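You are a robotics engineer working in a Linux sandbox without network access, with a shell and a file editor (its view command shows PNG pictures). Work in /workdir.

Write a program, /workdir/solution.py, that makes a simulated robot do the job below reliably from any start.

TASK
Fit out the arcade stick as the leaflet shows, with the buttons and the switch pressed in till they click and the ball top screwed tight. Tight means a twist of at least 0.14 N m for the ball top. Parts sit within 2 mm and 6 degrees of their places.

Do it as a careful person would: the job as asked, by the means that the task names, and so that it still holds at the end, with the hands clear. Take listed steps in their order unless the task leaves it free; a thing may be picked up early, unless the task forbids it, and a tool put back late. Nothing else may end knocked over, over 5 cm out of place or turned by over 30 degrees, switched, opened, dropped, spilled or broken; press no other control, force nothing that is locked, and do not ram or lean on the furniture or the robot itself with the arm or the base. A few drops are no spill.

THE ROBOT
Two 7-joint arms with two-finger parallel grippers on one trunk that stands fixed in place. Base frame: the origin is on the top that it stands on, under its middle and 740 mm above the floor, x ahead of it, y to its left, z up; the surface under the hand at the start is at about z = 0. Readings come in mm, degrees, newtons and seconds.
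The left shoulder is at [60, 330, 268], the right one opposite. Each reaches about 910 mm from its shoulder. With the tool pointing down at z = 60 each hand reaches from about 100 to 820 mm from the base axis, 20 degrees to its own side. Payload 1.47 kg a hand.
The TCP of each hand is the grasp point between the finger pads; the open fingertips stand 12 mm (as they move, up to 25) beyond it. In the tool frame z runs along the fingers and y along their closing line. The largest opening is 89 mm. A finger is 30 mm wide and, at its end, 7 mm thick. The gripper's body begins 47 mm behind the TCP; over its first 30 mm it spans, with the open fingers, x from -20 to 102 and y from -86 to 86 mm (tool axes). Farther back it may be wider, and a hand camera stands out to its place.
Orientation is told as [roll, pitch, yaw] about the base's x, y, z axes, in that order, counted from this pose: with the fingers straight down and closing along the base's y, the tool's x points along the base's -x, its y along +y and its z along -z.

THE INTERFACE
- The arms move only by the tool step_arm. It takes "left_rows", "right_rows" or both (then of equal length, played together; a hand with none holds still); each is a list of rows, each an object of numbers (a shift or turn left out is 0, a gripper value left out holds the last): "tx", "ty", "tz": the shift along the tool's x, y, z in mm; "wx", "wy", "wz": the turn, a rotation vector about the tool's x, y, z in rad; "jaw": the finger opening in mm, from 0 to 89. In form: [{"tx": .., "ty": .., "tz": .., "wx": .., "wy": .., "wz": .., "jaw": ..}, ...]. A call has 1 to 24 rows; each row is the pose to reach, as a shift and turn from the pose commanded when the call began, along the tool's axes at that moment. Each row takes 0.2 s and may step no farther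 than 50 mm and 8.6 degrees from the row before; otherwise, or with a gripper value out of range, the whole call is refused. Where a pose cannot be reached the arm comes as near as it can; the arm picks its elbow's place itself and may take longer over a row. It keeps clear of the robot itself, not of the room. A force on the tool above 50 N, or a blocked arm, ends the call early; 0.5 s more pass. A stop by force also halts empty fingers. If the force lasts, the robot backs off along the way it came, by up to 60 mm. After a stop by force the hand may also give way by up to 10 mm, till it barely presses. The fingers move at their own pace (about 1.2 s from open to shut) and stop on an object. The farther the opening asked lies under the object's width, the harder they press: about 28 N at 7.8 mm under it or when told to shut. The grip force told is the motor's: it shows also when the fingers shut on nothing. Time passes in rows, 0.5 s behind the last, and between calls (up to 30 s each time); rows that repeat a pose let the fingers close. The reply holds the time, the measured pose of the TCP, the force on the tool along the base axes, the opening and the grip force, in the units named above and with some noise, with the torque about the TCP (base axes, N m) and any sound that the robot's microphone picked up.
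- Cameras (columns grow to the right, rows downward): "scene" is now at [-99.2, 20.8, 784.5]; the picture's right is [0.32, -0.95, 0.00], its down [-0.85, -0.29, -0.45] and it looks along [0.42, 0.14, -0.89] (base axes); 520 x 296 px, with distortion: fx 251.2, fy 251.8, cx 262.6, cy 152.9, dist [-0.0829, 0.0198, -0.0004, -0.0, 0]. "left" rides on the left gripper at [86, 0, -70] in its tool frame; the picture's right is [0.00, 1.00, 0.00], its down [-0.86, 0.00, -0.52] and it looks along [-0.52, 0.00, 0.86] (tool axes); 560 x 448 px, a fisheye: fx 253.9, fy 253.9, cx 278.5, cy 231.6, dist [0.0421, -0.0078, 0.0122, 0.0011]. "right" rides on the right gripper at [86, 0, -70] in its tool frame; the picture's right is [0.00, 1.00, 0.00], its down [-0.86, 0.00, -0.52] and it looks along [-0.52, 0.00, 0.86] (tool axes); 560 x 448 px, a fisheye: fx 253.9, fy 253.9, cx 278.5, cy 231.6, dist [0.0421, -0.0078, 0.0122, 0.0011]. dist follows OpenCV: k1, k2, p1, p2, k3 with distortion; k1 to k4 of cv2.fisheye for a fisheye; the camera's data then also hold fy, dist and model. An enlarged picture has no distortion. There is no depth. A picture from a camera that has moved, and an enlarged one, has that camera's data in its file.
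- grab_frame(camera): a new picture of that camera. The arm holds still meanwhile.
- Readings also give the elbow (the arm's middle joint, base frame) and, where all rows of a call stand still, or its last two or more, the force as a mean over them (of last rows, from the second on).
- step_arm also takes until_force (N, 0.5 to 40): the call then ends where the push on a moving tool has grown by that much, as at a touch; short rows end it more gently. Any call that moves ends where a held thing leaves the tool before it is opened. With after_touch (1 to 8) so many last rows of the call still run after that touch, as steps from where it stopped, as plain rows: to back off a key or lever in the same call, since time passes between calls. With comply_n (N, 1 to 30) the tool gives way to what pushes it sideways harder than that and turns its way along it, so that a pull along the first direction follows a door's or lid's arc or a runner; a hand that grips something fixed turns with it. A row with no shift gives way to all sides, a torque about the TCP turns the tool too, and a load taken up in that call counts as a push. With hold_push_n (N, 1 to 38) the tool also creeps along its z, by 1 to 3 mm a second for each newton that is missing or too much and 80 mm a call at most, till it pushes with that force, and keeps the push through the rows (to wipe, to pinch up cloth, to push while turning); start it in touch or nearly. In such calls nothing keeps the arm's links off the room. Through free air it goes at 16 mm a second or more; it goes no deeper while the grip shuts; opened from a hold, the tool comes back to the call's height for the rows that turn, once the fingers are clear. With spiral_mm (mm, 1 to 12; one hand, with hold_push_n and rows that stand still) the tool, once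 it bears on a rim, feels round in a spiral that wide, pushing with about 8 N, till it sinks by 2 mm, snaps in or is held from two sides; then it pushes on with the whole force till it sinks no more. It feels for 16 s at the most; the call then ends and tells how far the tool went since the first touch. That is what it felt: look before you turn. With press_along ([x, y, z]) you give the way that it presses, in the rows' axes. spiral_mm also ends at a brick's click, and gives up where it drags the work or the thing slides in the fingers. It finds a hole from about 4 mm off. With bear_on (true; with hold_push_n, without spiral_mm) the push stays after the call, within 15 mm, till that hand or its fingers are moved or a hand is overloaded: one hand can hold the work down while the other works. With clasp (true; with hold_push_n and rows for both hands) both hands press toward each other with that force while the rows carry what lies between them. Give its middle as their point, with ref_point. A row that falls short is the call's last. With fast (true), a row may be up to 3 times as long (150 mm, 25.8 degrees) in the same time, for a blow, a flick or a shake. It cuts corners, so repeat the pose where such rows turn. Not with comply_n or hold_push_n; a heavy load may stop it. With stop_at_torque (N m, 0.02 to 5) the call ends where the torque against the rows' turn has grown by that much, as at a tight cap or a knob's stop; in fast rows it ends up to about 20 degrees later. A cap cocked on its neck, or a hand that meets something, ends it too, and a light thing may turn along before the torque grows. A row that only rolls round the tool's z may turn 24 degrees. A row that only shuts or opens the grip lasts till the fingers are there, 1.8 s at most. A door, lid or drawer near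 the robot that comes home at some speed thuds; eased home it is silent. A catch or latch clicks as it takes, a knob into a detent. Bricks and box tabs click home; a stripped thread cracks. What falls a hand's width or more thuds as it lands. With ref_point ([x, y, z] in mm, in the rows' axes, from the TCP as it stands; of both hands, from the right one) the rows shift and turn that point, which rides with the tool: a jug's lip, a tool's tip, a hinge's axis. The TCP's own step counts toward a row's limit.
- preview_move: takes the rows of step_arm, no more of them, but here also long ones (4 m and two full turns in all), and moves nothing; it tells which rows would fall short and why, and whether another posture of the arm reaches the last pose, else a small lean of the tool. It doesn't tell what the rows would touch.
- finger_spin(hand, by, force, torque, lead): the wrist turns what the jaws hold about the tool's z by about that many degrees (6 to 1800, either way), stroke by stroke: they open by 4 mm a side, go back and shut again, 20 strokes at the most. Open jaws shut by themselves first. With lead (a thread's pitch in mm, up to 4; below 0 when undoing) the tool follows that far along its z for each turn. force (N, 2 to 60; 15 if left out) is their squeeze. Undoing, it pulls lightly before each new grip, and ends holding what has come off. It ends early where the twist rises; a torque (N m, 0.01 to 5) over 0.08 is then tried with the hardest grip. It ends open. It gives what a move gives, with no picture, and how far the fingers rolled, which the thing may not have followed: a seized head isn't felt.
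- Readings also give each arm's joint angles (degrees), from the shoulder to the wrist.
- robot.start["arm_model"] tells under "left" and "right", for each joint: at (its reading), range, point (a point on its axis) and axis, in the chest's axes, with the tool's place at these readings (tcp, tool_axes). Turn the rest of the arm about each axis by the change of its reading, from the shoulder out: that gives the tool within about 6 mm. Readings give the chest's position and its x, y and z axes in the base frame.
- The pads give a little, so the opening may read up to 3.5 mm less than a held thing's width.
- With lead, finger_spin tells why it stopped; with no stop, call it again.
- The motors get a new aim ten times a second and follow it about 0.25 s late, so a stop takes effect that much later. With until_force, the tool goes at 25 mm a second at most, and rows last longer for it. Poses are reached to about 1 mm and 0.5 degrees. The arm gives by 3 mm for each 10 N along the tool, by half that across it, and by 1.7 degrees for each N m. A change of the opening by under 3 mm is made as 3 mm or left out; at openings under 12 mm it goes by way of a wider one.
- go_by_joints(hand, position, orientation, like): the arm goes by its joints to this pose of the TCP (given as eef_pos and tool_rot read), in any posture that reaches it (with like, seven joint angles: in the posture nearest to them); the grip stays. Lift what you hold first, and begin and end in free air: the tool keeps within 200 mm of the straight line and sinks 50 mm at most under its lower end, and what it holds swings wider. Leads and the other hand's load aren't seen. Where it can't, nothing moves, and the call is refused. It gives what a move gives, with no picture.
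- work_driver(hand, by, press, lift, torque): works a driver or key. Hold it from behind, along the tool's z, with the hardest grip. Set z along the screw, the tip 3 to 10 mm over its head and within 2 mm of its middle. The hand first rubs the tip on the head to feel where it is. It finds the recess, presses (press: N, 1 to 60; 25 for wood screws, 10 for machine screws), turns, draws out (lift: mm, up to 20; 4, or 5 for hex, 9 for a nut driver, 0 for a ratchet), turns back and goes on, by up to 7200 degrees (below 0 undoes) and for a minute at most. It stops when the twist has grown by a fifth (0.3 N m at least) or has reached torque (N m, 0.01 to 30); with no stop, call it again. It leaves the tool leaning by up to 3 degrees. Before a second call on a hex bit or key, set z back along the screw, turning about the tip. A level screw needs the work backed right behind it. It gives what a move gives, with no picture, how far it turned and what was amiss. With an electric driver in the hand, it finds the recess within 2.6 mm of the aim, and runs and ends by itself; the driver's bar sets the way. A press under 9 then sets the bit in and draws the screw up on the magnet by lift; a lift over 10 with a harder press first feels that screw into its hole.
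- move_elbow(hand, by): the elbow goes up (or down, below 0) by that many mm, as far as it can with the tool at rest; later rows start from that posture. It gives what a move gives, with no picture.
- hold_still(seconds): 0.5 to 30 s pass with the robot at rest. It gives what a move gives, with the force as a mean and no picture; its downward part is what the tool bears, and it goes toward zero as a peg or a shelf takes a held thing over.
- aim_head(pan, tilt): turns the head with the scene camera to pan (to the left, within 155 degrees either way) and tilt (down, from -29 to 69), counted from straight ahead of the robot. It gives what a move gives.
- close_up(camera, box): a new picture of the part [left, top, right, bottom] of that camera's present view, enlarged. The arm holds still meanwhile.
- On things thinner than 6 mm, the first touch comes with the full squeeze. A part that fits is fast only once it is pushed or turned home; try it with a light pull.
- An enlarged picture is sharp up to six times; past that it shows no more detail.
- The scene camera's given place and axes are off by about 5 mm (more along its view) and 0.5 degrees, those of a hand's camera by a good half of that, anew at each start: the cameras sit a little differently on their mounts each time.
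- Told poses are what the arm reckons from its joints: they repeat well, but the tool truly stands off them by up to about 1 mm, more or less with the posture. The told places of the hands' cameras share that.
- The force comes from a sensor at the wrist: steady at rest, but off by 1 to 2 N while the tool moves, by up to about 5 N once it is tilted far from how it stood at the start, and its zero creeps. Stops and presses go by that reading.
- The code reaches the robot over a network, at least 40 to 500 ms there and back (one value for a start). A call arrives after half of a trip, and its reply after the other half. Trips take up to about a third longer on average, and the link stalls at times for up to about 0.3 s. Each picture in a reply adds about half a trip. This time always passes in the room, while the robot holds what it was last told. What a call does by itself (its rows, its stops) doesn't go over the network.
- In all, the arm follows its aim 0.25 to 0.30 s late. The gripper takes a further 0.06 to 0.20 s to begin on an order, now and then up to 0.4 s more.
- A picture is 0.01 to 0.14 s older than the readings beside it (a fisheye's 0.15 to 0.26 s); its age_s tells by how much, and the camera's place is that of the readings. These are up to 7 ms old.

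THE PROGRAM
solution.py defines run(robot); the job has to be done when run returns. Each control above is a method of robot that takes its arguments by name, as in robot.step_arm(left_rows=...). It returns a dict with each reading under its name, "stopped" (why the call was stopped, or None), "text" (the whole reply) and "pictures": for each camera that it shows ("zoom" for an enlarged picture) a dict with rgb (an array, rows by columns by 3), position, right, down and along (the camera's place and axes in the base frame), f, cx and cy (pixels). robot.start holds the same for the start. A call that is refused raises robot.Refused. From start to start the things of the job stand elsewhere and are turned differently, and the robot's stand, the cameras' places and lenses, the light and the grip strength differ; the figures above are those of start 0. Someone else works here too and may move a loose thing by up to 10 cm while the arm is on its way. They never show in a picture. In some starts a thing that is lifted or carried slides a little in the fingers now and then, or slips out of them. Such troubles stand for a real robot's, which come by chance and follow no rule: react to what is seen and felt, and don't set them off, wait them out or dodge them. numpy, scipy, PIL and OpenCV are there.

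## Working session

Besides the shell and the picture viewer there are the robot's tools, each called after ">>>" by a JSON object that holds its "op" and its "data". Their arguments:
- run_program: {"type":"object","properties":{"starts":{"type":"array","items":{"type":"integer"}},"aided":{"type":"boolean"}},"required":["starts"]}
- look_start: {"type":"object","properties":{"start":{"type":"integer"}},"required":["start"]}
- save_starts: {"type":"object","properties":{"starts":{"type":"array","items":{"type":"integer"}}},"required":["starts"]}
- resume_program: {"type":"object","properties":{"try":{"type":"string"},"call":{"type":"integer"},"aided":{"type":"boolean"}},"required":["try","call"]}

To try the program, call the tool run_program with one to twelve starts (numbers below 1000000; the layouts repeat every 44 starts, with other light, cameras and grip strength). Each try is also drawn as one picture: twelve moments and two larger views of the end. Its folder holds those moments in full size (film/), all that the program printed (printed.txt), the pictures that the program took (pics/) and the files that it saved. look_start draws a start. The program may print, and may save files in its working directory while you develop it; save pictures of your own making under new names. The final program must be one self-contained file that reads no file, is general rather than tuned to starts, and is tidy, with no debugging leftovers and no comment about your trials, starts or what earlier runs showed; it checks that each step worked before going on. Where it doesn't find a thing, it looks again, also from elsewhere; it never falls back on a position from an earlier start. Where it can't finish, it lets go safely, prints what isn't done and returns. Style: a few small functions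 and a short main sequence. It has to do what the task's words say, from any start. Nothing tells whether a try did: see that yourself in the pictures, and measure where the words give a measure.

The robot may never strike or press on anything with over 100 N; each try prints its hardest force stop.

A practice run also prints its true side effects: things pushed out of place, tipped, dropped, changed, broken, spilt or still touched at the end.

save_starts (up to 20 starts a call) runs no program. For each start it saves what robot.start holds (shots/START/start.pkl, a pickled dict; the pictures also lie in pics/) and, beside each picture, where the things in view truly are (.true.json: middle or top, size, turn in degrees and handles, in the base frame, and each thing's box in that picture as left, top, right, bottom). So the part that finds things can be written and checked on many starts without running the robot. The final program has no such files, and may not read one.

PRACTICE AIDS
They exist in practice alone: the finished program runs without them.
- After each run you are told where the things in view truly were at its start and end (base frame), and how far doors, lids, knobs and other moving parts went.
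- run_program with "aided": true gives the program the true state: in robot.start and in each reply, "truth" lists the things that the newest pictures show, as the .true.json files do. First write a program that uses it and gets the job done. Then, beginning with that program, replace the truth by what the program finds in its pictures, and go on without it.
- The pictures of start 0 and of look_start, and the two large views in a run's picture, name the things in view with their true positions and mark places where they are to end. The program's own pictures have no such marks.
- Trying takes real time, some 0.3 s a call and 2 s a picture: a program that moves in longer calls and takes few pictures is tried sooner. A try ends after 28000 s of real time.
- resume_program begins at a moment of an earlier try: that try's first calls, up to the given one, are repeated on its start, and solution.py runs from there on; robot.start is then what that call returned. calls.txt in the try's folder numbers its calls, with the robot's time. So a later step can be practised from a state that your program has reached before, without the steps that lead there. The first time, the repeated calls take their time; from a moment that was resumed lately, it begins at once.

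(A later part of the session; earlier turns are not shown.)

>>> {"op": "run_program", "data": {"starts": [44,45,46,47,49,50,51,53,54,55,56,105]}}

```text
start 44: the program ran to its end; ended at 1380 s after 669 calls; force stops 0; side effects: none; picture: runs/047_start44/film.png
truly, at the start (base frame, mm): shaft sleeve middle [137.0, 251.0, 16.0], turned 10.0 degrees; dust washer middle [324.0, 334.0, 13.0], turned 90.0 degrees; large arcade button middle [310.0, -262.0, 14.0], turned 159.0 degrees; large arcade button middle [452.0, 361.0, 18.0], turned 167.0 degrees; large arcade button middle [433.0, -140.0, 18.0], turned 94.0 degrees; large arcade button middle [181.0, 277.0, 14.0], turned -160.0 degrees; large arcade button middle [441.0, -258.0, 14.0], turned -13.0 degrees; large arcade button middle [170.0, 25.0, 14.0], turned -151.0 degrees; large arcade button middle [244.0, 501.0, 14.0], turned -7.0 degrees; large arcade button middle [98.0, -54.0, 14.0], turned 94.0 degrees; small arcade button middle [468.0, -22.0, 14.0], turned 166.0 degrees; small arcade button middle [165.0, 441.0, 14.0], turned 120.0 degrees; small arcade button middle [323.0, -82.0, 18.0], turned 75.0 degrees; rocker switch middle [192.0, -201.0, 8.0], turned -18.0 degrees; ball top middle [449.0, 477.0, 17.0], turned -143.0 degrees; kitting tray middle [352.0, 365.0, 9.0], turned -90.0 degrees
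truly, at the end (base frame, mm): shaft sleeve middle [324.0, 207.0, 68.0], turned -23.0 degrees; dust washer middle [325.0, 207.0, 56.0], turned 59.0 degrees; large arcade button middle [341.0, 117.0, 50.0], turned -95.0 degrees; large arcade button middle [307.0, 1.0, 50.0], turned 62.0 degrees; large arcade button middle [354.0, 39.0, 50.0], turned 54.0 degrees; large arcade button middle [314.0, 79.0, 50.0], turned -82.0 degrees; large arcade button middle [300.0, 118.0, 50.0], turned 33.0 degrees; large arcade button middle [348.0, 0.0, 50.0], turned 77.0 degrees; large arcade button middle [313.0, 40.0, 50.0], turned -176.0 degrees; large arcade button middle [355.0, 78.0, 50.0], turned -73.0 degrees; small arcade button middle [403.0, 95.0, 50.0], turned -58.0 degrees; small arcade button middle [403.0, 57.0, 50.0], turned 166.0 degrees; small arcade button middle [402.0, 19.0, 50.0], turned 90.0 degrees; rocker switch middle [402.0, 231.0, 51.0], turned 89.0 degrees; ball top middle [324.0, 208.0, 101.0], turned -93.0 degrees
the green large button: the hand does not get there
The stick is fitted out.

start 45: the program ran to its end; ended at 1440 s after 684 calls; force stops 0; side effects: none; picture: runs/047_start45/film.png
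truly, at the start (base frame, mm): shaft sleeve middle [347.0, 313.0, 6.0], turned 0.0 degrees; dust washer middle [284.0, 200.0, 13.0], turned 91.0 degrees; large arcade button middle [413.0, -381.0, 14.0], turned -104.0 degrees; large arcade button middle [123.0, -27.0, 14.0], turned 138.0 degrees; large arcade button middle [298.0, -426.0, 14.0], turned 45.0 degrees; large arcade button middle [140.0, 104.0, 14.0], turned 118.0 degrees; large arcade button middle [473.0, -318.0, 14.0], turned 0.0 degrees; large arcade button middle [406.0, -252.0, 18.0], turned 20.0 degrees; large arcade button middle [398.0, 257.0, 18.0], turned -65.0 degrees; large arcade button middle [439.0, -57.0, 14.0], turned 172.0 degrees; small arcade button middle [144.0, -157.0, 14.0], turned 87.0 degrees; small arcade button middle [423.0, 25.0, 14.0], turned -50.0 degrees; small arcade button middle [23.0, -171.0, 14.0], turned -43.0 degrees; rocker switch middle [296.0, -261.0, 12.0], turned -43.0 degrees; ball top middle [55.0, 217.0, 17.0], turned -180.0 degrees; kitting tray middle [308.0, -274.0, 4.0], turned -90.0 degrees
truly, at the end (base frame, mm): shaft sleeve middle [278.0, 59.0, 68.0], turned 128.0 degrees; dust washer middle [277.0, 59.0, 56.0], turned -131.0 degrees; large arcade button middle [269.0, -110.0, 50.0], turned -177.0 degrees; large arcade button middle [310.0, -70.0, 50.0], turned -162.0 degrees; large arcade button middle [310.0, -109.0, 50.0], turned 42.0 degrees; large arcade button middle [304.0, -148.0, 50.0], turned 132.0 degrees; large arcade button middle [255.0, -32.0, 50.0], turned 178.0 degrees; large arcade button middle [269.0, -71.0, 50.0], turned 5.0 degrees; large arcade button middle [296.0, -31.0, 50.0], turned -32.0 degrees; large arcade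 button middle [263.0, -149.0, 50.0], turned -67.0 degrees; small arcade button middle [358.0, -129.0, 50.0], turned -165.0 degrees; small arcade button middle [358.0, -91.0, 50.0], turned 82.0 degrees; small arcade button middle [358.0, -53.0, 50.0], turned 95.0 degrees; rocker switch middle [356.0, 83.0, 51.0], turned -90.0 degrees; ball top middle [278.0, 58.0, 101.0], turned -172.0 degrees
the black sleeve: the fingers do not get round it
The stick is fitted out.

start 46: the program ran to its end; ended at 1357 s after 649 calls; force stops 0; side effects: none; picture: runs/047_start46/film.png
truly, at the start (base frame, mm): shaft sleeve middle [459.0, -129.0, 16.0], turned 70.0 degrees; dust washer middle [324.0, 134.0, 13.0], turned 90.0 degrees; large arcade button middle [474.0, -215.0, 14.0], turned 24.0 degrees; large arcade button middle [354.0, 265.0, 14.0], turned 101.0 degrees; large arcade button middle [392.0, -461.0, 14.0], turned -172.0 degrees; large arcade button middle [87.0, 143.0, 14.0], turned -163.0 degrees; large arcade button middle [428.0, -334.0, 18.0], turned 38.0 degrees; large arcade button middle [584.0, -355.0, 14.0], turned -155.0 degrees; large arcade button middle [152.0, 15.0, 14.0], turned -140.0 degrees; large arcade button middle [190.0, -384.0, 14.0], turned -149.0 degrees; small arcade button middle [508.0, -439.0, 14.0], turned -167.0 degrees; small arcade button middle [547.0, 167.0, 14.0], turned 27.0 degrees; small arcade button middle [329.0, -366.0, 18.0], turned 136.0 degrees; rocker switch middle [277.0, -445.0, 8.0], turned 157.0 degrees; ball top middle [136.0, 229.0, 17.0], turned -130.0 degrees; leaflet middle [619.0, -99.0, 133.0], turned -89.0 degrees
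truly, at the end (base frame, mm): shaft sleeve middle [328.0, 8.0, 68.0], turned -35.0 degrees; dust washer middle [328.0, 9.0, 56.0], turned 105.0 degrees; large arcade button middle [319.0, -160.0, 50.0], turned 175.0 degrees; large arcade button middle [360.0, -121.0, 50.0], turned 116.0 degrees; large arcade button middle [360.0, -160.0, 50.0], turned 115.0 degrees; large arcade button middle [354.0, -199.0, 50.0], turned 34.0 degrees; large arcade button middle [305.0, -82.0, 50.0], turned 65.0 degrees; large arcade button middle [319.0, -121.0, 50.0], turned -153.0 degrees; large arcade button middle [346.0, -82.0, 50.0], turned 174.0 degrees; large arcade button middle [313.0, -199.0, 50.0], turned -14.0 degrees; small arcade button middle [408.0, -104.0, 50.0], turned -135.0 degrees; small arcade button middle [408.0, -142.0, 50.0], turned -49.0 degrees; small arcade button middle [408.0, -180.0, 50.0], turned -176.0 degrees; rocker switch middle [406.0, 32.0, 51.0], turned -90.0 degrees; ball top middle [328.0, 8.0, 101.0], turned 9.0 degrees
The stick is fitted out.

start 47: the program ran to its end; ended at 1222 s after 639 calls; force stops 0; side effects: none; picture: runs/047_start47/film.png
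truly, at the start (base frame, mm): shaft sleeve middle [246.0, 167.0, 20.0], turned 11.0 degrees; dust washer middle [308.0, 128.0, 13.0], turned 90.0 degrees; large arcade button middle [366.0, -438.0, 14.0], turned 46.0 degrees; large arcade button middle [128.0, -55.0, 14.0], turned -58.0 degrees; large arcade button middle [488.0, -255.0, 14.0], turned 117.0 degrees; large arcade button middle [54.0, 169.0, 14.0], turned 34.0 degrees; large arcade button middle [474.0, -82.0, 14.0], turned 89.0 degrees; large arcade button middle [177.0, -154.0, 14.0], turned 41.0 degrees; large arcade button middle [158.0, 7.0, 14.0], turned -143.0 degrees; large arcade button middle [269.0, -420.0, 14.0], turned 140.0 degrees; small arcade button middle [516.0, -424.0, 14.0], turned -76.0 degrees; small arcade button middle [142.0, 139.0, 14.0], turned -150.0 degrees; small arcade button middle [431.0, -372.0, 18.0], turned 40.0 degrees; rocker switch middle [292.0, -334.0, 12.0], turned 78.0 degrees; ball top middle [504.0, 198.0, 17.0], turned 110.0 degrees; leaflet middle [624.0, -73.0, 133.0], turned -89.0 degrees
truly, at the end (base frame, mm): shaft sleeve middle [328.0, 8.0, 68.0], turned 141.0 degrees; dust washer middle [329.0, 9.0, 56.0], turned 30.0 degrees; large arcade button middle [319.0, -160.0, 50.0], turned -43.0 degrees; large arcade button middle [360.0, -121.0, 50.0], turned -145.0 degrees; large arcade button middle [305.0, -82.0, 50.0], turned 42.0 degrees; large arcade button middle [319.0, -121.0, 50.0], turned -86.0 degrees; large arcade button middle [360.0, -160.0, 50.0], turned -108.0 degrees; large arcade button middle [354.0, -199.0, 50.0], turned 42.0 degrees; large arcade button middle [346.0, -82.0, 50.0], turned 154.0 degrees; large arcade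 button middle [313.0, -199.0, 50.0], turned 96.0 degrees; small arcade button middle [408.0, -104.0, 50.0], turned 3.0 degrees; small arcade button middle [408.0, -142.0, 50.0], turned 119.0 degrees; small arcade button middle [408.0, -180.0, 50.0], turned 51.0 degrees; rocker switch middle [406.0, 32.0, 51.0], turned -90.0 degrees; ball top middle [328.0, 8.0, 101.0], turned 145.0 degrees
The stick is fitted out.

start 49: the program ran to its end; ended at 1383 s after 680 calls; force stops 0; side effects: none; picture: runs/047_start49/film.png
truly, at the start (base frame, mm): shaft sleeve middle [536.0, 285.0, 16.0], turned -77.0 degrees; dust washer middle [324.0, 234.0, 13.0], turned 90.0 degrees; large arcade button middle [108.0, -150.0, 14.0], turned -29.0 degrees; large arcade button middle [123.0, 196.0, 14.0], turned -30.0 degrees; large arcade button middle [611.0, -221.0, 14.0], turned -94.0 degrees; large arcade button middle [155.0, 105.0, 14.0], turned -16.0 degrees; large arcade button middle [341.0, -242.0, 18.0], turned -17.0 degrees; large arcade button middle [175.0, -18.0, 14.0], turned -62.0 degrees; large arcade button middle [213.0, 364.0, 14.0], turned -161.0 degrees; large arcade button middle [475.0, 66.0, 14.0], turned -157.0 degrees; small arcade button middle [419.0, -285.0, 18.0], turned 144.0 degrees; small arcade button middle [517.0, 350.0, 14.0], turned -37.0 degrees; small arcade button middle [285.0, -216.0, 18.0], turned -14.0 degrees; rocker switch middle [482.0, -59.0, 8.0], turned -33.0 degrees; ball top middle [168.0, 277.0, 17.0], turned -59.0 degrees; arcade stick case middle [340.0, 20.0, 46.0], turned -90.0 degrees
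truly, at the end (base frame, mm): shaft sleeve middle [327.0, 110.0, 68.0], turned -31.0 degrees; dust washer middle [327.0, 110.0, 56.0], turned 74.0 degrees; large arcade button middle [345.0, 20.0, 50.0], turned 16.0 degrees; large arcade button middle [313.0, -97.0, 50.0], turned -137.0 degrees; large arcade button middle [304.0, 20.0, 50.0], turned 57.0 degrees; large arcade button middle [318.0, -19.0, 50.0], turned 14.0 degrees; large arcade button middle [360.0, -57.0, 50.0], turned 17.0 degrees; large arcade button middle [354.0, -97.0, 50.0], turned 164.0 degrees; large arcade button middle [319.0, -58.0, 50.0], turned 79.0 degrees; large arcade button middle [359.0, -18.0, 50.0], turned -38.0 degrees; small arcade button middle [408.0, -77.0, 50.0], turned 129.0 degrees; small arcade button middle [407.0, -39.0, 50.0], turned -79.0 degrees; small arcade button middle [407.0, -1.0, 50.0], turned 30.0 degrees; rocker switch middle [405.0, 135.0, 51.0], turned 90.0 degrees; ball top middle [327.0, 110.0, 101.0], turned 53.0 degrees
The stick is fitted out.

start 50: the program ran to its end; ended at 1477 s after 746 calls; force stops 0; side effects: none; picture: runs/047_start50/film.png
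truly, at the start (base frame, mm): shaft sleeve middle [410.0, 354.0, 16.0], turned 91.0 degrees; dust washer middle [224.0, 334.0, 13.0], turned 90.0 degrees; large arcade button middle [398.0, -151.0, 14.0], turned 14.0 degrees; large arcade button middle [401.0, 475.0, 14.0], turned 38.0 degrees; large arcade button middle [170.0, -86.0, 18.0], turned 69.0 degrees; large arcade button middle [331.0, 468.0, 14.0], turned 144.0 degrees; large arcade button middle [350.0, -257.0, 14.0], turned -73.0 degrees; large arcade button middle [43.0, -103.0, 14.0], turned 5.0 degrees; large arcade button middle [393.0, 409.0, 14.0], turned -132.0 degrees; large arcade button middle [374.0, 160.0, 14.0], turned -108.0 degrees; small arcade button middle [259.0, -248.0, 14.0], turned -125.0 degrees; small arcade button middle [176.0, 384.0, 18.0], turned -107.0 degrees; small arcade button middle [381.0, 7.0, 14.0], turned 11.0 degrees; rocker switch middle [34.0, -192.0, 8.0], turned 101.0 degrees; ball top middle [180.0, 468.0, 17.0], turned 56.0 degrees; white faceplate middle [309.0, 608.0, 15.0], turned -90.0 degrees
truly, at the end (base frame, mm): shaft sleeve middle [219.0, 207.0, 68.0], turned -37.0 degrees; dust washer middle [220.0, 207.0, 56.0], turned 92.0 degrees; large arcade button middle [240.0, 118.0, 50.0], turned -18.0 degrees; large arcade button middle [255.0, 79.0, 50.0], turned -92.0 degrees; large arcade button middle [199.0, 116.0, 50.0], turned 72.0 degrees; large arcade button middle [214.0, 78.0, 50.0], turned 119.0 degrees; large arcade button middle [257.0, 40.0, 50.0], turned -161.0 degrees; large arcade button middle [252.0, 1.0, 50.0], turned 5.0 degrees; large arcade button middle [216.0, 39.0, 50.0], turned 34.0 degrees; large arcade button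 middle [211.0, 0.0, 50.0], turned -13.0 degrees; small arcade button middle [303.0, 98.0, 50.0], turned -63.0 degrees; small arcade button middle [304.0, 60.0, 50.0], turned 36.0 degrees; small arcade button middle [305.0, 22.0, 50.0], turned -164.0 degrees; rocker switch middle [296.0, 234.0, 51.0], turned 92.0 degrees; ball top middle [219.0, 207.0, 101.0], turned -175.0 degrees
the red ball: it is not on the shaft
the red ball: it is in its place already
the red ball: it is not on the shaft
the red ball: it is in its place already
The stick is fitted out.

start 51: the program ran to its end; ended at 1633 s after 810 calls; force stops 0; side effects: none; picture: runs/047_start51/film.png
truly, at the start (base frame, mm): shaft sleeve middle [618.0, 275.0, 16.0], turned 157.0 degrees; dust washer middle [324.0, 234.0, 13.0], turned 90.0 degrees; large arcade button middle [175.0, -326.0, 14.0], turned -76.0 degrees; large arcade button middle [382.0, 369.0, 14.0], turned -162.0 degrees; large arcade button middle [479.0, -226.0, 18.0], turned 160.0 degrees; large arcade button middle [448.0, 254.0, 18.0], turned -175.0 degrees; large arcade button middle [576.0, -298.0, 14.0], turned 128.0 degrees; large arcade button middle [326.0, -369.0, 14.0], turned 45.0 degrees; large arcade button middle [479.0, 36.0, 14.0], turned 24.0 degrees; large arcade button middle [139.0, -40.0, 14.0], turned -161.0 degrees; small arcade button middle [245.0, -321.0, 14.0], turned -125.0 degrees; small arcade button middle [135.0, 217.0, 14.0], turned -127.0 degrees; small arcade button middle [290.0, -187.0, 18.0], turned 148.0 degrees; rocker switch middle [380.0, -325.0, 8.0], turned -22.0 degrees; ball top middle [558.0, 354.0, 17.0], turned 74.0 degrees; arcade stick case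 middle [340.0, 20.0, 46.0], turned -90.0 degrees
truly, at the end (base frame, mm): shaft sleeve middle [328.0, 108.0, 68.0], turned 178.0 degrees; dust washer middle [328.0, 108.0, 56.0], turned 45.0 degrees; large arcade button middle [319.0, -60.0, 50.0], turned 162.0 degrees; large arcade button middle [313.0, -99.0, 50.0], turned 15.0 degrees; large arcade button middle [305.0, 18.0, 50.0], turned 160.0 degrees; large arcade button middle [319.0, -21.0, 50.0], turned 161.0 degrees; large arcade button middle [360.0, -60.0, 50.0], turned 111.0 degrees; large arcade button middle [354.0, -99.0, 50.0], turned 78.0 degrees; large arcade button middle [346.0, 18.0, 50.0], turned -79.0 degrees; large arcade button middle [360.0, -21.0, 50.0], turned 126.0 degrees; small arcade button middle [408.0, -4.0, 50.0], turned -64.0 degrees; small arcade button middle [408.0, -42.0, 50.0], turned -66.0 degrees; small arcade button middle [408.0, -80.0, 50.0], turned 28.0 degrees; rocker switch middle [406.0, 132.0, 51.0], turned 90.0 degrees; ball top middle [328.0, 108.0, 101.0], turned -7.0 degrees
the green large button: it is not as it first seemed
the blue large button: the hand does not get there
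The stick is fitted out.

start 53: the program ran to its end; ended at 1273 s after 629 calls; force stops 0; side effects: none; picture: runs/047_start53/film.png
truly, at the start (base frame, mm): shaft sleeve middle [645.0, 251.0, 16.0], turned 178.0 degrees; dust washer middle [344.0, 224.0, 13.0], turned 88.0 degrees; large arcade button middle [513.0, -293.0, 14.0], turned -114.0 degrees; large arcade button middle [293.0, 369.0, 14.0], turned 109.0 degrees; large arcade button middle [206.0, 51.0, 14.0], turned 42.0 degrees; large arcade button middle [196.0, 187.0, 14.0], turned 7.0 degrees; large arcade button middle [439.0, -337.0, 14.0], turned 8.0 degrees; large arcade button middle [237.0, -305.0, 14.0], turned -82.0 degrees; large arcade button middle [370.0, 301.0, 18.0], turned -66.0 degrees; large arcade button middle [477.0, -94.0, 14.0], turned -65.0 degrees; small arcade button middle [471.0, -2.0, 14.0], turned 104.0 degrees; small arcade button middle [220.0, 277.0, 14.0], turned 12.0 degrees; small arcade button middle [433.0, -201.0, 18.0], turned 144.0 degrees; rocker switch middle [149.0, 11.0, 8.0], turned 82.0 degrees; ball top middle [475.0, 110.0, 17.0], turned -149.0 degrees; kitting tray middle [352.0, -225.0, 4.0], turned -90.0 degrees
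truly, at the end (base frame, mm): shaft sleeve middle [326.0, 109.0, 68.0], turned -94.0 degrees; dust washer middle [326.0, 110.0, 56.0], turned 43.0 degrees; large arcade button middle [345.0, 19.0, 50.0], turned -68.0 degrees; large arcade button middle [313.0, -98.0, 50.0], turned -117.0 degrees; large arcade button middle [360.0, -59.0, 50.0], turned -154.0 degrees; large arcade button middle [354.0, -98.0, 50.0], turned -158.0 degrees; large arcade button middle [304.0, 19.0, 50.0], turned 131.0 degrees; large arcade button middle [318.0, -20.0, 50.0], turned -63.0 degrees; large arcade button middle [319.0, -59.0, 50.0], turned -139.0 degrees; large arcade button middle [359.0, -20.0, 50.0], turned -108.0 degrees; small arcade button middle [407.0, -3.0, 50.0], turned -109.0 degrees; small arcade button middle [407.0, -41.0, 50.0], turned -104.0 degrees; small arcade button middle [408.0, -79.0, 50.0], turned 99.0 degrees; rocker switch middle [404.0, 133.0, 51.0], turned -90.0 degrees; ball top middle [326.0, 109.0, 101.0], turned 85.0 degrees
The stick is fitted out.

start 54: the program ran to its end; ended at 1645 s after 817 calls; force stops 0; side effects: none; picture: runs/047_start54/film.png
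truly, at the start (base frame, mm): shaft sleeve middle [439.0, 205.0, 16.0], turned -46.0 degrees; dust washer middle [257.0, 251.0, 13.0], turned 90.0 degrees; large arcade button middle [124.0, -31.0, 14.0], turned -162.0 degrees; large arcade button middle [146.0, 49.0, 14.0], turned -86.0 degrees; large arcade button middle [359.0, -317.0, 14.0], turned 98.0 degrees; large arcade button middle [122.0, 251.0, 14.0], turned 22.0 degrees; large arcade button middle [263.0, -323.0, 14.0], turned -151.0 degrees; large arcade button middle [401.0, -372.0, 14.0], turned -1.0 degrees; large arcade button middle [446.0, 270.0, 14.0], turned -52.0 degrees; large arcade button middle [411.0, -248.0, 18.0], turned 56.0 degrees; small arcade button middle [84.0, -200.0, 14.0], turned -16.0 degrees; small arcade button middle [136.0, 139.0, 14.0], turned 176.0 degrees; small arcade button middle [181.0, -317.0, 14.0], turned -59.0 degrees; rocker switch middle [420.0, 68.0, 8.0], turned 4.0 degrees; ball top middle [183.0, 266.0, 21.0], turned -122.0 degrees; leaflet middle [573.0, -37.0, 133.0], turned -87.0 degrees
truly, at the end (base frame, mm): shaft sleeve middle [278.0, 108.0, 68.0], turned 52.0 degrees; dust washer middle [278.0, 107.0, 56.0], turned 74.0 degrees; large arcade button middle [296.0, 18.0, 50.0], turned -126.0 degrees; large arcade button middle [310.0, -21.0, 50.0], turned -56.0 degrees; large arcade button middle [310.0, -60.0, 50.0], turned 156.0 degrees; large arcade button middle [269.0, -21.0, 50.0], turned 65.0 degrees; large arcade button middle [255.0, 18.0, 50.0], turned -108.0 degrees; large arcade button middle [304.0, -99.0, 50.0], turned -91.0 degrees; large arcade button middle [269.0, -60.0, 50.0], turned -39.0 degrees; large arcade button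 middle [263.0, -99.0, 50.0], turned -86.0 degrees; small arcade button middle [358.0, -4.0, 50.0], turned 12.0 degrees; small arcade button middle [358.0, -42.0, 50.0], turned 101.0 degrees; small arcade button middle [358.0, -80.0, 50.0], turned -116.0 degrees; rocker switch middle [356.0, 132.0, 51.0], turned -90.0 degrees; ball top middle [278.0, 108.0, 101.0], turned 169.0 degrees
the green large button: it slipped out of the fingers
the green large button: it does not sit in its opening
the green large button: the fingers do not get round it
the green large button: the fingers do not get round it
the green large button: the fingers do not get round it
the green large button: the fingers do not get round it
the green large button: the fingers do not get round it
The stick is fitted out.

start 55: the program ran to its end; ended at 1395 s after 705 calls; force stops 0; side effects: none; picture: runs/047_start55/film.png
truly, at the start (base frame, mm): shaft sleeve middle [486.0, 176.0, 16.0], turned -125.0 degrees; dust washer middle [304.0, 333.0, 13.0], turned 89.0 degrees; large arcade button middle [126.0, -43.0, 14.0], turned -163.0 degrees; large arcade button middle [413.0, 334.0, 18.0], turned 23.0 degrees; large arcade button middle [182.0, -118.0, 14.0], turned -145.0 degrees; large arcade button middle [476.0, 48.0, 14.0], turned -163.0 degrees; large arcade button middle [113.0, 55.0, 14.0], turned 142.0 degrees; large arcade button middle [502.0, -136.0, 14.0], turned 59.0 degrees; large arcade button middle [190.0, 481.0, 14.0], turned 148.0 degrees; large arcade button middle [356.0, -78.0, 18.0], turned -125.0 degrees; small arcade button middle [230.0, -225.0, 14.0], turned -134.0 degrees; small arcade button middle [495.0, 420.0, 14.0],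 turned -16.0 degrees; small arcade button middle [346.0, -285.0, 14.0], turned 18.0 degrees; rocker switch middle [162.0, 143.0, 8.0], turned 113.0 degrees; ball top middle [406.0, 455.0, 17.0], turned 96.0 degrees; kitting tray middle [332.0, 363.0, 9.0], turned -91.0 degrees
truly, at the end (base frame, mm): shaft sleeve middle [327.0, 208.0, 68.0], turned 66.0 degrees; dust washer middle [328.0, 208.0, 56.0], turned 46.0 degrees; large arcade button middle [345.0, 118.0, 50.0], turned 165.0 degrees; large arcade button middle [312.0, 1.0, 50.0], turned -17.0 degrees; large arcade button middle [304.0, 118.0, 50.0], turned 169.0 degrees; large arcade button middle [318.0, 79.0, 50.0], turned 166.0 degrees; large arcade button middle [359.0, 40.0, 50.0], turned -83.0 degrees; large arcade button middle [353.0, 1.0, 50.0], turned 13.0 degrees; large arcade button middle [318.0, 40.0, 50.0], turned 73.0 degrees; large arcade button middle [359.0, 79.0, 50.0], turned -109.0 degrees; small arcade button middle [407.0, 96.0, 50.0], turned -86.0 degrees; small arcade button middle [407.0, 58.0, 50.0], turned -148.0 degrees; small arcade button middle [407.0, 20.0, 50.0], turned -72.0 degrees; rocker switch middle [405.0, 232.0, 51.0], turned -90.0 degrees; ball top middle [327.0, 208.0, 101.0], turned 132.0 degrees
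the orange small button: it is not in the fingers
The stick is fitted out.

start 56: the program ran to its end; ended at 1861 s after 804 calls; force stops 0; side effects: none; picture: runs/047_start56/film.png
truly, at the start (base frame, mm): shaft sleeve middle [428.0, 169.0, 6.0], turned -169.0 degrees; dust washer middle [301.0, 216.0, 13.0], turned 91.0 degrees; large arcade button middle [448.0, -251.0, 14.0], turned 153.0 degrees; large arcade button middle [155.0, 81.0, 14.0], turned 178.0 degrees; large arcade button middle [311.0, -395.0, 14.0], turned -51.0 degrees; large arcade button middle [156.0, 296.0, 14.0], turned -26.0 degrees; large arcade button middle [427.0, 29.0, 14.0], turned -64.0 degrees; large arcade button middle [145.0, -120.0, 14.0], turned -162.0 degrees; large arcade button middle [95.0, 33.0, 14.0], turned 127.0 degrees; large arcade button middle [434.0, -49.0, 14.0], turned 15.0 degrees; small arcade button middle [519.0, -307.0, 14.0], turned 136.0 degrees; small arcade button middle [459.0, 254.0, 14.0], turned 101.0 degrees; small arcade button middle [274.0, -275.0, 18.0], turned 136.0 degrees; rocker switch middle [304.0, -232.0, 12.0], turned 6.0 degrees; ball top middle [253.0, 351.0, 17.0], turned -13.0 degrees; leaflet middle [575.0, 8.0, 133.0], turned -90.0 degrees
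truly, at the end (base frame, mm): shaft sleeve middle [276.0, 107.0, 68.0], turned -5.0 degrees; dust washer middle [277.0, 106.0, 56.0], turned 31.0 degrees; large arcade button middle [295.0, 17.0, 50.0], turned 106.0 degrees; large arcade button middle [263.0, -100.0, 50.0], turned -93.0 degrees; large arcade button middle [254.0, 17.0, 50.0], turned -24.0 degrees; large arcade button middle [268.0, -22.0, 50.0], turned -176.0 degrees; large arcade button middle [310.0, -60.0, 50.0], turned -167.0 degrees; large arcade button middle [304.0, -99.0, 50.0], turned -87.0 degrees; large arcade button middle [269.0, -61.0, 50.0], turned -8.0 degrees; large arcade button middle [309.0, -21.0, 50.0], turned -155.0 degrees; small arcade button middle [357.0, -4.0, 50.0], turned 150.0 degrees; small arcade button middle [357.0, -42.0, 50.0], turned 35.0 degrees; small arcade button middle [358.0, -80.0, 50.0], turned 176.0 degrees; rocker switch middle [354.0, 132.0, 51.0], turned 90.0 degrees; ball top middle [276.0, 107.0, 101.0], turned 24.0 degrees
the purple switch: it is not as it first seemed
the purple switch: the fingers do not get round it
the orange small button: it slipped out of the fingers
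The stick is fitted out.

start 105: the program ran to its end; ended at 1740 s after 922 calls; force stops 0; side effects: none; picture: runs/047_start105/film.png
truly, at the start (base frame, mm): shaft sleeve middle [197.0, 329.0, 23.0], turned 77.0 degrees; dust washer middle [224.0, 234.0, 13.0], turned 90.0 degrees; large arcade button middle [189.0, -315.0, 14.0], turned -3.0 degrees; large arcade button middle [80.0, 43.0, 14.0], turned -138.0 degrees; large arcade button middle [205.0, -370.0, 14.0], turned 109.0 degrees; large arcade button middle [511.0, 277.0, 14.0], turned -35.0 degrees; large arcade button middle [359.0, -342.0, 14.0], turned -155.0 degrees; large arcade button middle [-18.0, -214.0, 14.0], turned 22.0 degrees; large arcade button middle [102.0, 160.0, 14.0], turned -15.0 degrees; large arcade button middle [374.0, -28.0, 14.0], turned 51.0 degrees; small arcade button middle [102.0, -162.0, 14.0], turned 73.0 degrees; small arcade button middle [3.0, 227.0, 14.0], turned -89.0 degrees; small arcade button middle [372.0, -91.0, 14.0], turned -65.0 degrees; rocker switch middle [100.0, -93.0, 8.0], turned 128.0 degrees; ball top middle [43.0, 148.0, 17.0], turned 4.0 degrees; leaflet middle [535.0, -10.0, 133.0], turned -90.0 degrees
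truly, at the end (base frame, mm): shaft sleeve middle [228.0, 108.0, 68.0], turned 30.0 degrees; dust washer middle [228.0, 109.0, 56.0], turned 104.0 degrees; large arcade button middle [219.0, -60.0, 50.0], turned -48.0 degrees; large arcade button middle [260.0, -21.0, 50.0], turned 1.0 degrees; large arcade button middle [205.0, 18.0, 50.0], turned 71.0 degrees; large arcade button middle [219.0, -21.0, 50.0], turned 177.0 degrees; large arcade button middle [260.0, -60.0, 50.0], turned -95.0 degrees; large arcade button middle [254.0, -99.0, 50.0], turned 153.0 degrees; large arcade button middle [246.0, 18.0, 50.0], turned -132.0 degrees; large arcade button middle [213.0, -99.0, 50.0], turned 146.0 degrees; small arcade button middle [308.0, -80.0, 50.0], turned 154.0 degrees; small arcade button middle [308.0, -42.0, 50.0], turned 137.0 degrees; small arcade button middle [308.0, -4.0, 50.0], turned 148.0 degrees; rocker switch middle [306.0, 132.0, 51.0], turned -90.0 degrees; ball top middle [228.0, 108.0, 101.0], turned -36.0 degrees
the green large button: it is not in the fingers
the blue large button: the hand does not get there
The stick is fitted out.
```

```bash
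cd /workdir && cmp solution.py /tmp/solution_final3.py && echo same; wc -l solution.py; python dev/t_end.py '047_*'; ls -la /tmp/m.png; cat dev/t_end.py; cat dev/t_leaf.py
```

```text
same
1463 solution.py
(400, 640, 3)
-rw-r--r-- 1 agent agent 1536436 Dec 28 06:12 /tmp/m.png
# t_end.py RUN...: each try's leaflet (best wide picture) and its panel (last wide picture, before the ball), rectified
import sys, glob, json, re, numpy as np, cv2
sys.path.insert(0, '/workdir'); import solution as S
from PIL import Image
def load(j):
    p = json.load(open(j)); p['rgb'] = np.array(Image.open(j[:-4]+'png').convert('RGB'))
    T = S.shift(*p['position']); T[:3,:3] = np.transpose([p[k] for k in ('right','down','along')]); return p, T
def warp(p, T, P): return cv2.remap(p['rgb'], S.project(p, S.moved(np.linalg.inv(T), P)).astype(np.float32), None, cv2.INTER_CUBIC)
rows = []
for run in sorted(sum((glob.glob('/workdir/runs/'+a) for a in sys.argv[1:]), [])):
    js = [j for j in sorted(glob.glob(run+'/pics/*.json'), key=lambda s: int(re.findall(r'/(\d+)_[a-z]+\.json', s)[0])) if json.load(open(j)).get('model') == 'fisheye']
    p, T = load(js[-1]); c = T[:3,3]+T[:3,2]*(55-T[2,3])/T[2,2]
    class H: mount = np.eye(4)
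    v = S.View.__new__(S.View); v.hand, v.picture, v.told, v.rgb, v.hiding = H, p, T, S.blur(p['rgb'], .7), []
    for j in js[2:12]:
        try:
            q, U = load(j); w = S.View.__new__(S.View); w.hand, w.picture, w.told, w.rgb, w.hiding = H, q, U, S.blur(q['rgb'], .7), []
            case = S.Case(); case.find([w]); break
        except S.Trouble: pass
    x, y = np.mgrid[100:-100:-0.8, 150:-150:-0.8]
    best = None
    for j in js[-4:]:
        q, U = load(j); im = warp(q, U, S.moved(case.pose, np.dstack([x, y, 0*x+58]))); s = (im.mean(2) > 60).mean()
        if best is None or s > best[0]: best = s, im
    film = np.array(Image.open(sorted(glob.glob(run+'/film/*.png'))[-1]).convert('RGB'))
    im = best[1].copy(); cv2.putText(im, run[-7:], (4, 16), 0, .55, (255, 255, 0), 2)
    rows.append((im, film))
n = len(rows); k = 3
Image.fromarray(np.vstack([np.hstack([r[0] for r in rows[i:i+k]]+[0*rows[0][0]]*(k-len(rows[i:i+k]))) for i in range(0, n, k)])).save('/tmp/m.png'); print(rows[0][1].shape)
# t_leaf.py RUN...: each try's leaflet, rectified from the nearest wide picture
import sys, glob, json, re, numpy as np, cv2
sys.path.insert(0, '/workdir'); import solution as S
from PIL import Image
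def load(j):
    p = json.load(open(j)); p['rgb'] = np.array(Image.open(j[:-4]+'png').convert('RGB'))
    T = S.shift(*p['position']); T[:3,:3] = np.transpose([p[k] for k in ('right','down','along')]); return p, T
ims = []
for run in sorted(sum((glob.glob('/workdir/runs/'+a) for a in sys.argv[1:]), [])):
    js = [j for j in sorted(glob.glob(run+'/pics/*.json'), key=lambda s: int(re.findall(r'/(\d+)_[a-z]+\.json', s)[0])) if json.load(open(j)).get('model') == 'fisheye']
    class H: mount = np.eye(4)
    for j in js[2:12]:
        try:
            q, U = load(j); w = S.View.__new__(S.View); w.hand, w.picture, w.told, w.rgb, w.hiding = H, q, U, S.blur(q['rgb'], .7), []
            case = S.Case(); case.find([w]); break
        except S.Trouble: pass
    s, y = np.mgrid[200:-20:-0.85, 210:-170:-0.85]
    P = case.pose[:3,3]+np.dstack([237+0.34*s, y+10, 0.94*s]); best = None
    for j in js:
        q, U = load(j); px = S.project(q, S.moved(np.linalg.inv(U), P))
        im = cv2.remap(q['rgb'], px.astype(np.float32), None, cv2.INTER_CUBIC)
        sc = (im.mean(2) > 70).mean()**3 * np.linalg.norm(np.diff(px, axis=0), axis=2).mean()**.5 * (np.linalg.norm(px-[278,231], axis=2) < 270).mean()**3
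        if best is None or sc > best[0]: best = sc, im
    im = best[1].copy(); cv2.putText(im, run[-7:], (4, 16), 0, .55, (255, 255, 0), 2); ims.append(im)
k = 3; ims += [0*ims[0]]*(-len(ims) % k)
Image.fromarray(np.vstack([np.hstack(ims[i:i+k]) for i in range(0, len(ims), k)])).save('/tmp/m.png')
```

View /tmp/m.png

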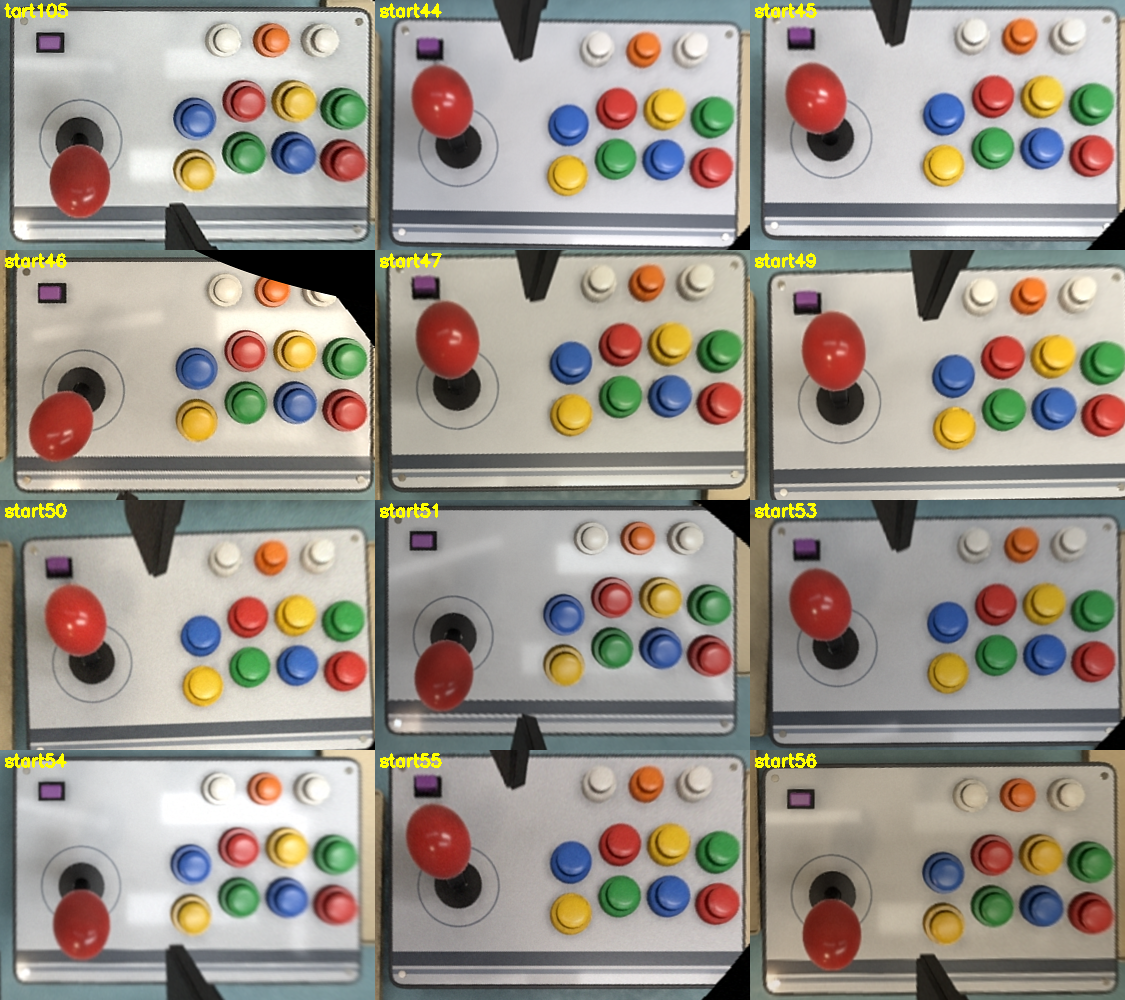

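```bash
cd /workdir && python dev/t_leaf.py '047_*'; ls runs | tail -14; for d in runs/047_*; do echo "== $d"; tail -n 12 $d/printed.txt; done
```

```text
045_start81
046_start61
047_start105
047_start44
047_start45
047_start46
047_start47
047_start49
047_start50
047_start51
047_start53
047_start54
047_start55
047_start56
== runs/047_start105
the green large button: it is not in the fingers
the blue large button: the hand does not get there
The stick is fitted out.
== runs/047_start44
the green large button: the hand does not get there
The stick is fitted out.
== runs/047_start45
the black sleeve: the fingers do not get round it
The stick is fitted out.
== runs/047_start46
The stick is fitted out.
== runs/047_start47
The stick is fitted out.
== runs/047_start49
The stick is fitted out.
== runs/047_start50
the red ball: it is not on the shaft
the red ball: it is in its place already
the red ball: it is not on the shaft
the red ball: it is in its place already
The stick is fitted out.
== runs/047_start51
the green large button: it is not as it first seemed
the blue large button: the hand does not get there
The stick is fitted out.
== runs/047_start53
The stick is fitted out.
== runs/047_start54
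the green large button: it slipped out of the fingers
the green large button: it does not sit in its opening
the green large button: the fingers do not get round it
the green large button: the fingers do not get round it
the green large button: the fingers do not get round it
the green large button: the fingers do not get round it
the green large button: the fingers do not get round it
The stick is fitted out.
== runs/047_start55
the orange small button: it is not in the fingers
The stick is fitted out.
== runs/047_start56
the purple switch: it is not as it first seemed
the purple switch: the fingers do not get round it
the orange small button: it slipped out of the fingers
The stick is fitted out.
```

View /tmp/m.png

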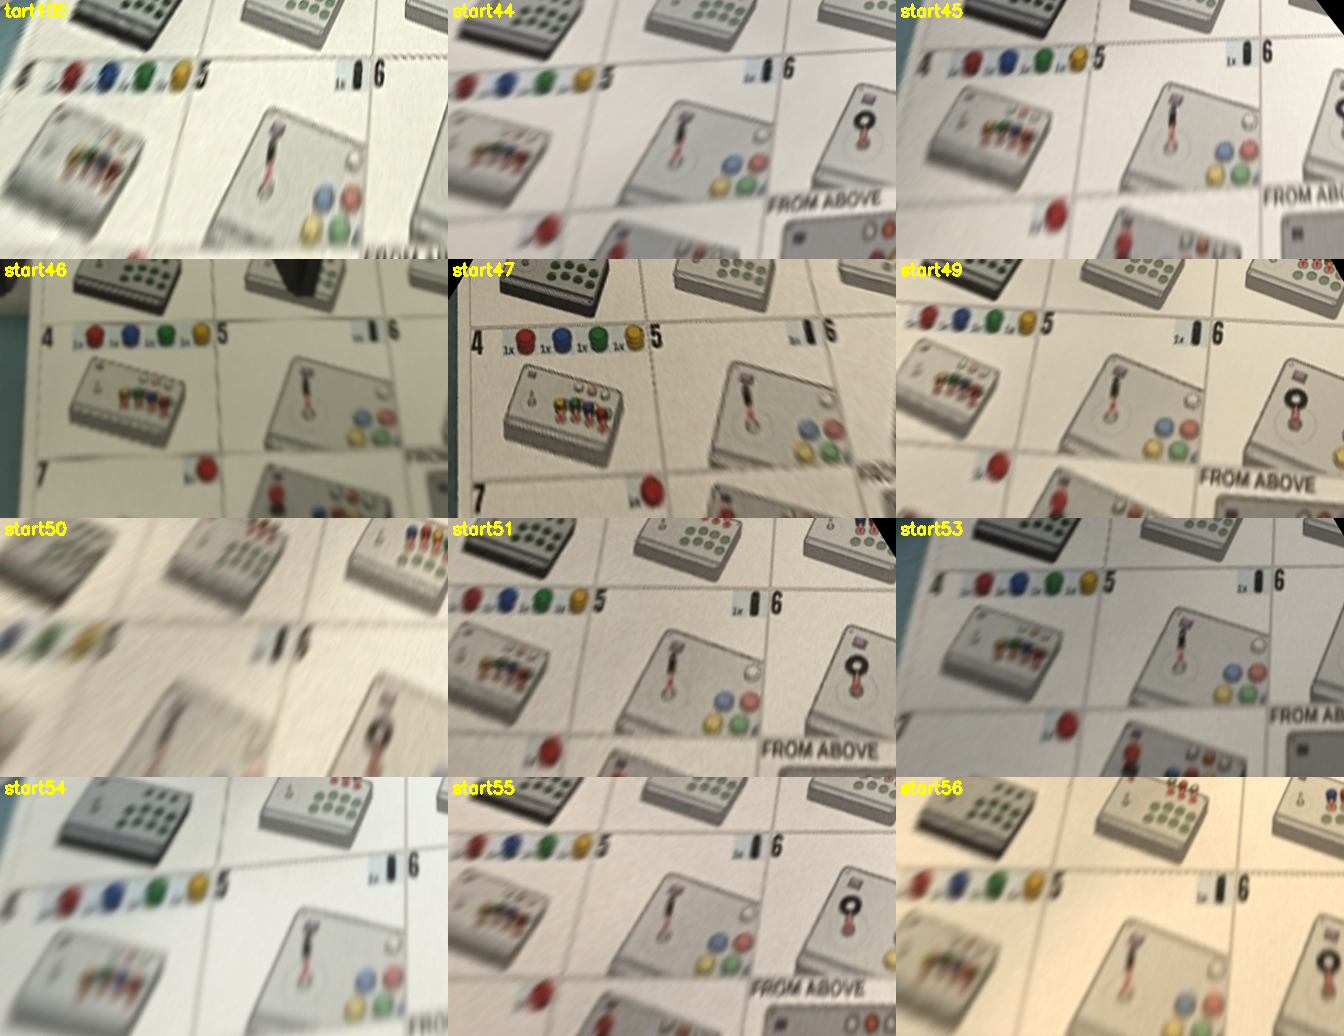

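```bash
cd /workdir && ls runs/047_start50; for d in runs/047_*; do echo "== $d"; grep -n -i "finger_spin\|stop_at_torque" $d/calls.txt | tail -n 3 | cut -c1-330; done; echo; tail -n 25 runs/047_start50/calls.txt | cut -c1-260; grep -n "def screw\|def tighten\|finger_spin\|stop_at_torque" solution.py
```

```text
calls.txt
film
film.png
pics
printed.txt
solution.py
== runs/047_start105
869:869 1633.0 s finger_spin
870:870 1698.9 s finger_spin
871:871 1725.2 s finger_spin
== runs/047_start44
653:653 1273.8 s finger_spin
654:654 1340.2 s finger_spin
655:655 1365.6 s finger_spin
== runs/047_start45
661:661 1332.3 s finger_spin
662:662 1399.5 s finger_spin
663:663 1424.8 s finger_spin
== runs/047_start46
637:637 1249.0 s finger_spin
638:638 1315.3 s finger_spin
639:639 1341.8 s finger_spin
== runs/047_start47
623:623 1116.3 s finger_spin
624:624 1183.1 s finger_spin
625:625 1209.3 s finger_spin
== runs/047_start49
661:661 1278.5 s finger_spin
662:662 1343.8 s finger_spin
663:663 1370.0 s finger_spin
== runs/047_start50
726:726 1371.8 s finger_spin
727:727 1438.0 s finger_spin
728:728 1462.3 s finger_spin
== runs/047_start51
783:783 1523.5 s finger_spin
784:784 1591.7 s finger_spin
785:785 1618.0 s finger_spin
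== runs/047_start53
610:610 1167.0 s finger_spin
611:611 1234.9 s finger_spin
612:612 1260.1 s finger_spin
== runs/047_start54
801:801 1538.2 s finger_spin
802:802 1603.5 s finger_spin
803:803 1629.5 s finger_spin
== runs/047_start55
687:687 1290.4 s finger_spin
688:688 1356.4 s finger_spin
689:689 1381.1 s finger_spin
== runs/047_start56
790:790 1748.0 s finger_spin
791:791 1815.4 s finger_spin
792:792 1841.9 s finger_spin

715 1290.4 s step_arm
716 1292.1 s step_arm
717 1294.6 s step_arm
718 1296.1 s step_arm
719 1297.0 s step_arm
720 1299.0 s step_arm
721 1300.1 s hold_still
722 1300.3 s grab_frame
723 1301.6 s hold_still
724 1301.7 s close_up
725 1304.0 s step_arm
726 1371.8 s finger_spin
727 1438.0 s finger_spin
728 1462.3 s finger_spin
729 1463.2 s step_arm
730 1464.8 s step_arm
731 1466.0 s hold_still
732 1466.1 s grab_frame
733 1467.4 s hold_still
734 1467.6 s close_up
735 1468.9 s step_arm
736 1470.5 s go_by_joints
737 1471.8 s go_by_joints
738 1474.4 s go_by_joints
739 1477.0 s go_by_joints
1378:def screw_tight(job, hand, part):
1385:        stopped = hand.note(hand.robot.finger_spin(hand=hand.name, by=1800, force=25, torque=TIGHT, lead=1))
```

```bash
cd /workdir && sed -n 1370,1463p solution.py; grep -n "^TIGHT" solution.py; python -c "import ast;ast.parse(open('solution.py').read());print('ok')"; cmp solution.py runs/047_start50/solution.py && echo "same as tried"
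```

```text
        raise Trouble("it does not sit in its opening")
    for force in (18, 25, 33):
        if not hand.clicked:
            hand.step([{}] * 6, hold_push_n=force)
    if not hand.clicked:
        raise Trouble("it does not click in")


def screw_tight(job, hand, part):
    """Turns the ball on its thread till it is tight."""
    height = height_over_seat(job, hand, part)
    x, y, _ = hand.pose[:3, 0]
    centre = job.case.pose @ shift(*SHAFT, SEATS["ball"] + height + BALL.waist)
    hand.move(shift(*centre[:3, 3]) @ turn(z=np.degrees(np.arctan2(-y, -x))) @ shift(z=18) @ DOWN, until_force=8)
    for _ in range(8):
        stopped = hand.note(hand.robot.finger_spin(hand=hand.name, by=1800, force=25, torque=TIGHT, lead=1))
        if stopped:
            break
    if "torque" not in str(stopped):
        raise Trouble("it does not get tight")


def fasten(job, part):
    """Makes a part that was put in its place fast there, and checks that it is."""
    hand, part.offered_by = part.offered_by, None
    if part.place != SHAFT:
        press_home(job, hand, part)
    else:
        if part.shape is BALL:
            screw_tight(job, hand, part)
        if part.shape is WASHER:
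            touch_down(hand, (*mouth(job, part)[:2, 3], PANEL + 2), 22)
        if height_over_seat(job, hand, part) > 3:
            raise Trouble("it is not all the way down")
    rise(hand)
    job.case.openings.pop(part.place, None)
    job.bench.update()


def bring_to_place(job, part):
    """Picks the part up and puts it in its place; from a hold that does not allow this, sets it down more upright."""
    hand = pick_up(job, part)
    if part.shape is BALL and is_in_line(part, hand.hold):
        show_ball(job, hand)
    if is_in_line(part, hand.hold):
        put_in_place(job, hand)
    else:
        set_down(job, hand)


def recover(job):
    """Puts down what the hands still hold, and lifts them clear; what slipped is sought right below."""
    for hand in job.hands:
        try:
            if hand.part:
                check_grip(hand)
                set_down(job, hand)
        except (Trouble, job.robot.Refused):
            part, hand.part = hand.part, None
            below = hand.pose[:3, 3] * (1, 1, 0)
            part.last_seen = below + (0, 0, PANEL * job.case.covers(below))
            part.offered_by = hand if norm(below[:2] - mouth(job, part)[:2, 3]) < 15 else None
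            if hand["grip_width"] > width_of(part, hand.hold) - SPARE + 3:
                hand.move(shift(z=-hand.pose[2, 3]) @ hand.pose, until_force=3)
                hand.jaw(hand["grip_width"] + SPARE)
        rise(hand)


def fit_part(job, part):
    for _ in range(16):
        try:
            if not part.offered_by:
                bring_to_place(job, part)
            if part.offered_by:
                return fasten(job, part)
        except (Trouble, job.robot.Refused) as trouble:
            print(f"{part}: {trouble}")
            recover(job)
    raise Trouble("it has failed too often")


def run(robot):
    job, parts = Job(robot), [Part(*entry) for entry in LEAFLET]
    try:
        survey(job)
        while parts:
            fit_part(job, parts[0])
            parts.pop(0)
        for hand in job.hands:
            rise(hand, 200)
            job.park(hand)
        print("The stick is fitted out.")
    except (Trouble, Lost, robot.Refused) as trouble:
        print(f"Stopped, as {trouble}. Not done: {', '.join(map(str, parts))}")
1256:TIGHT = 0.2  # N m
ok
same as tried
```

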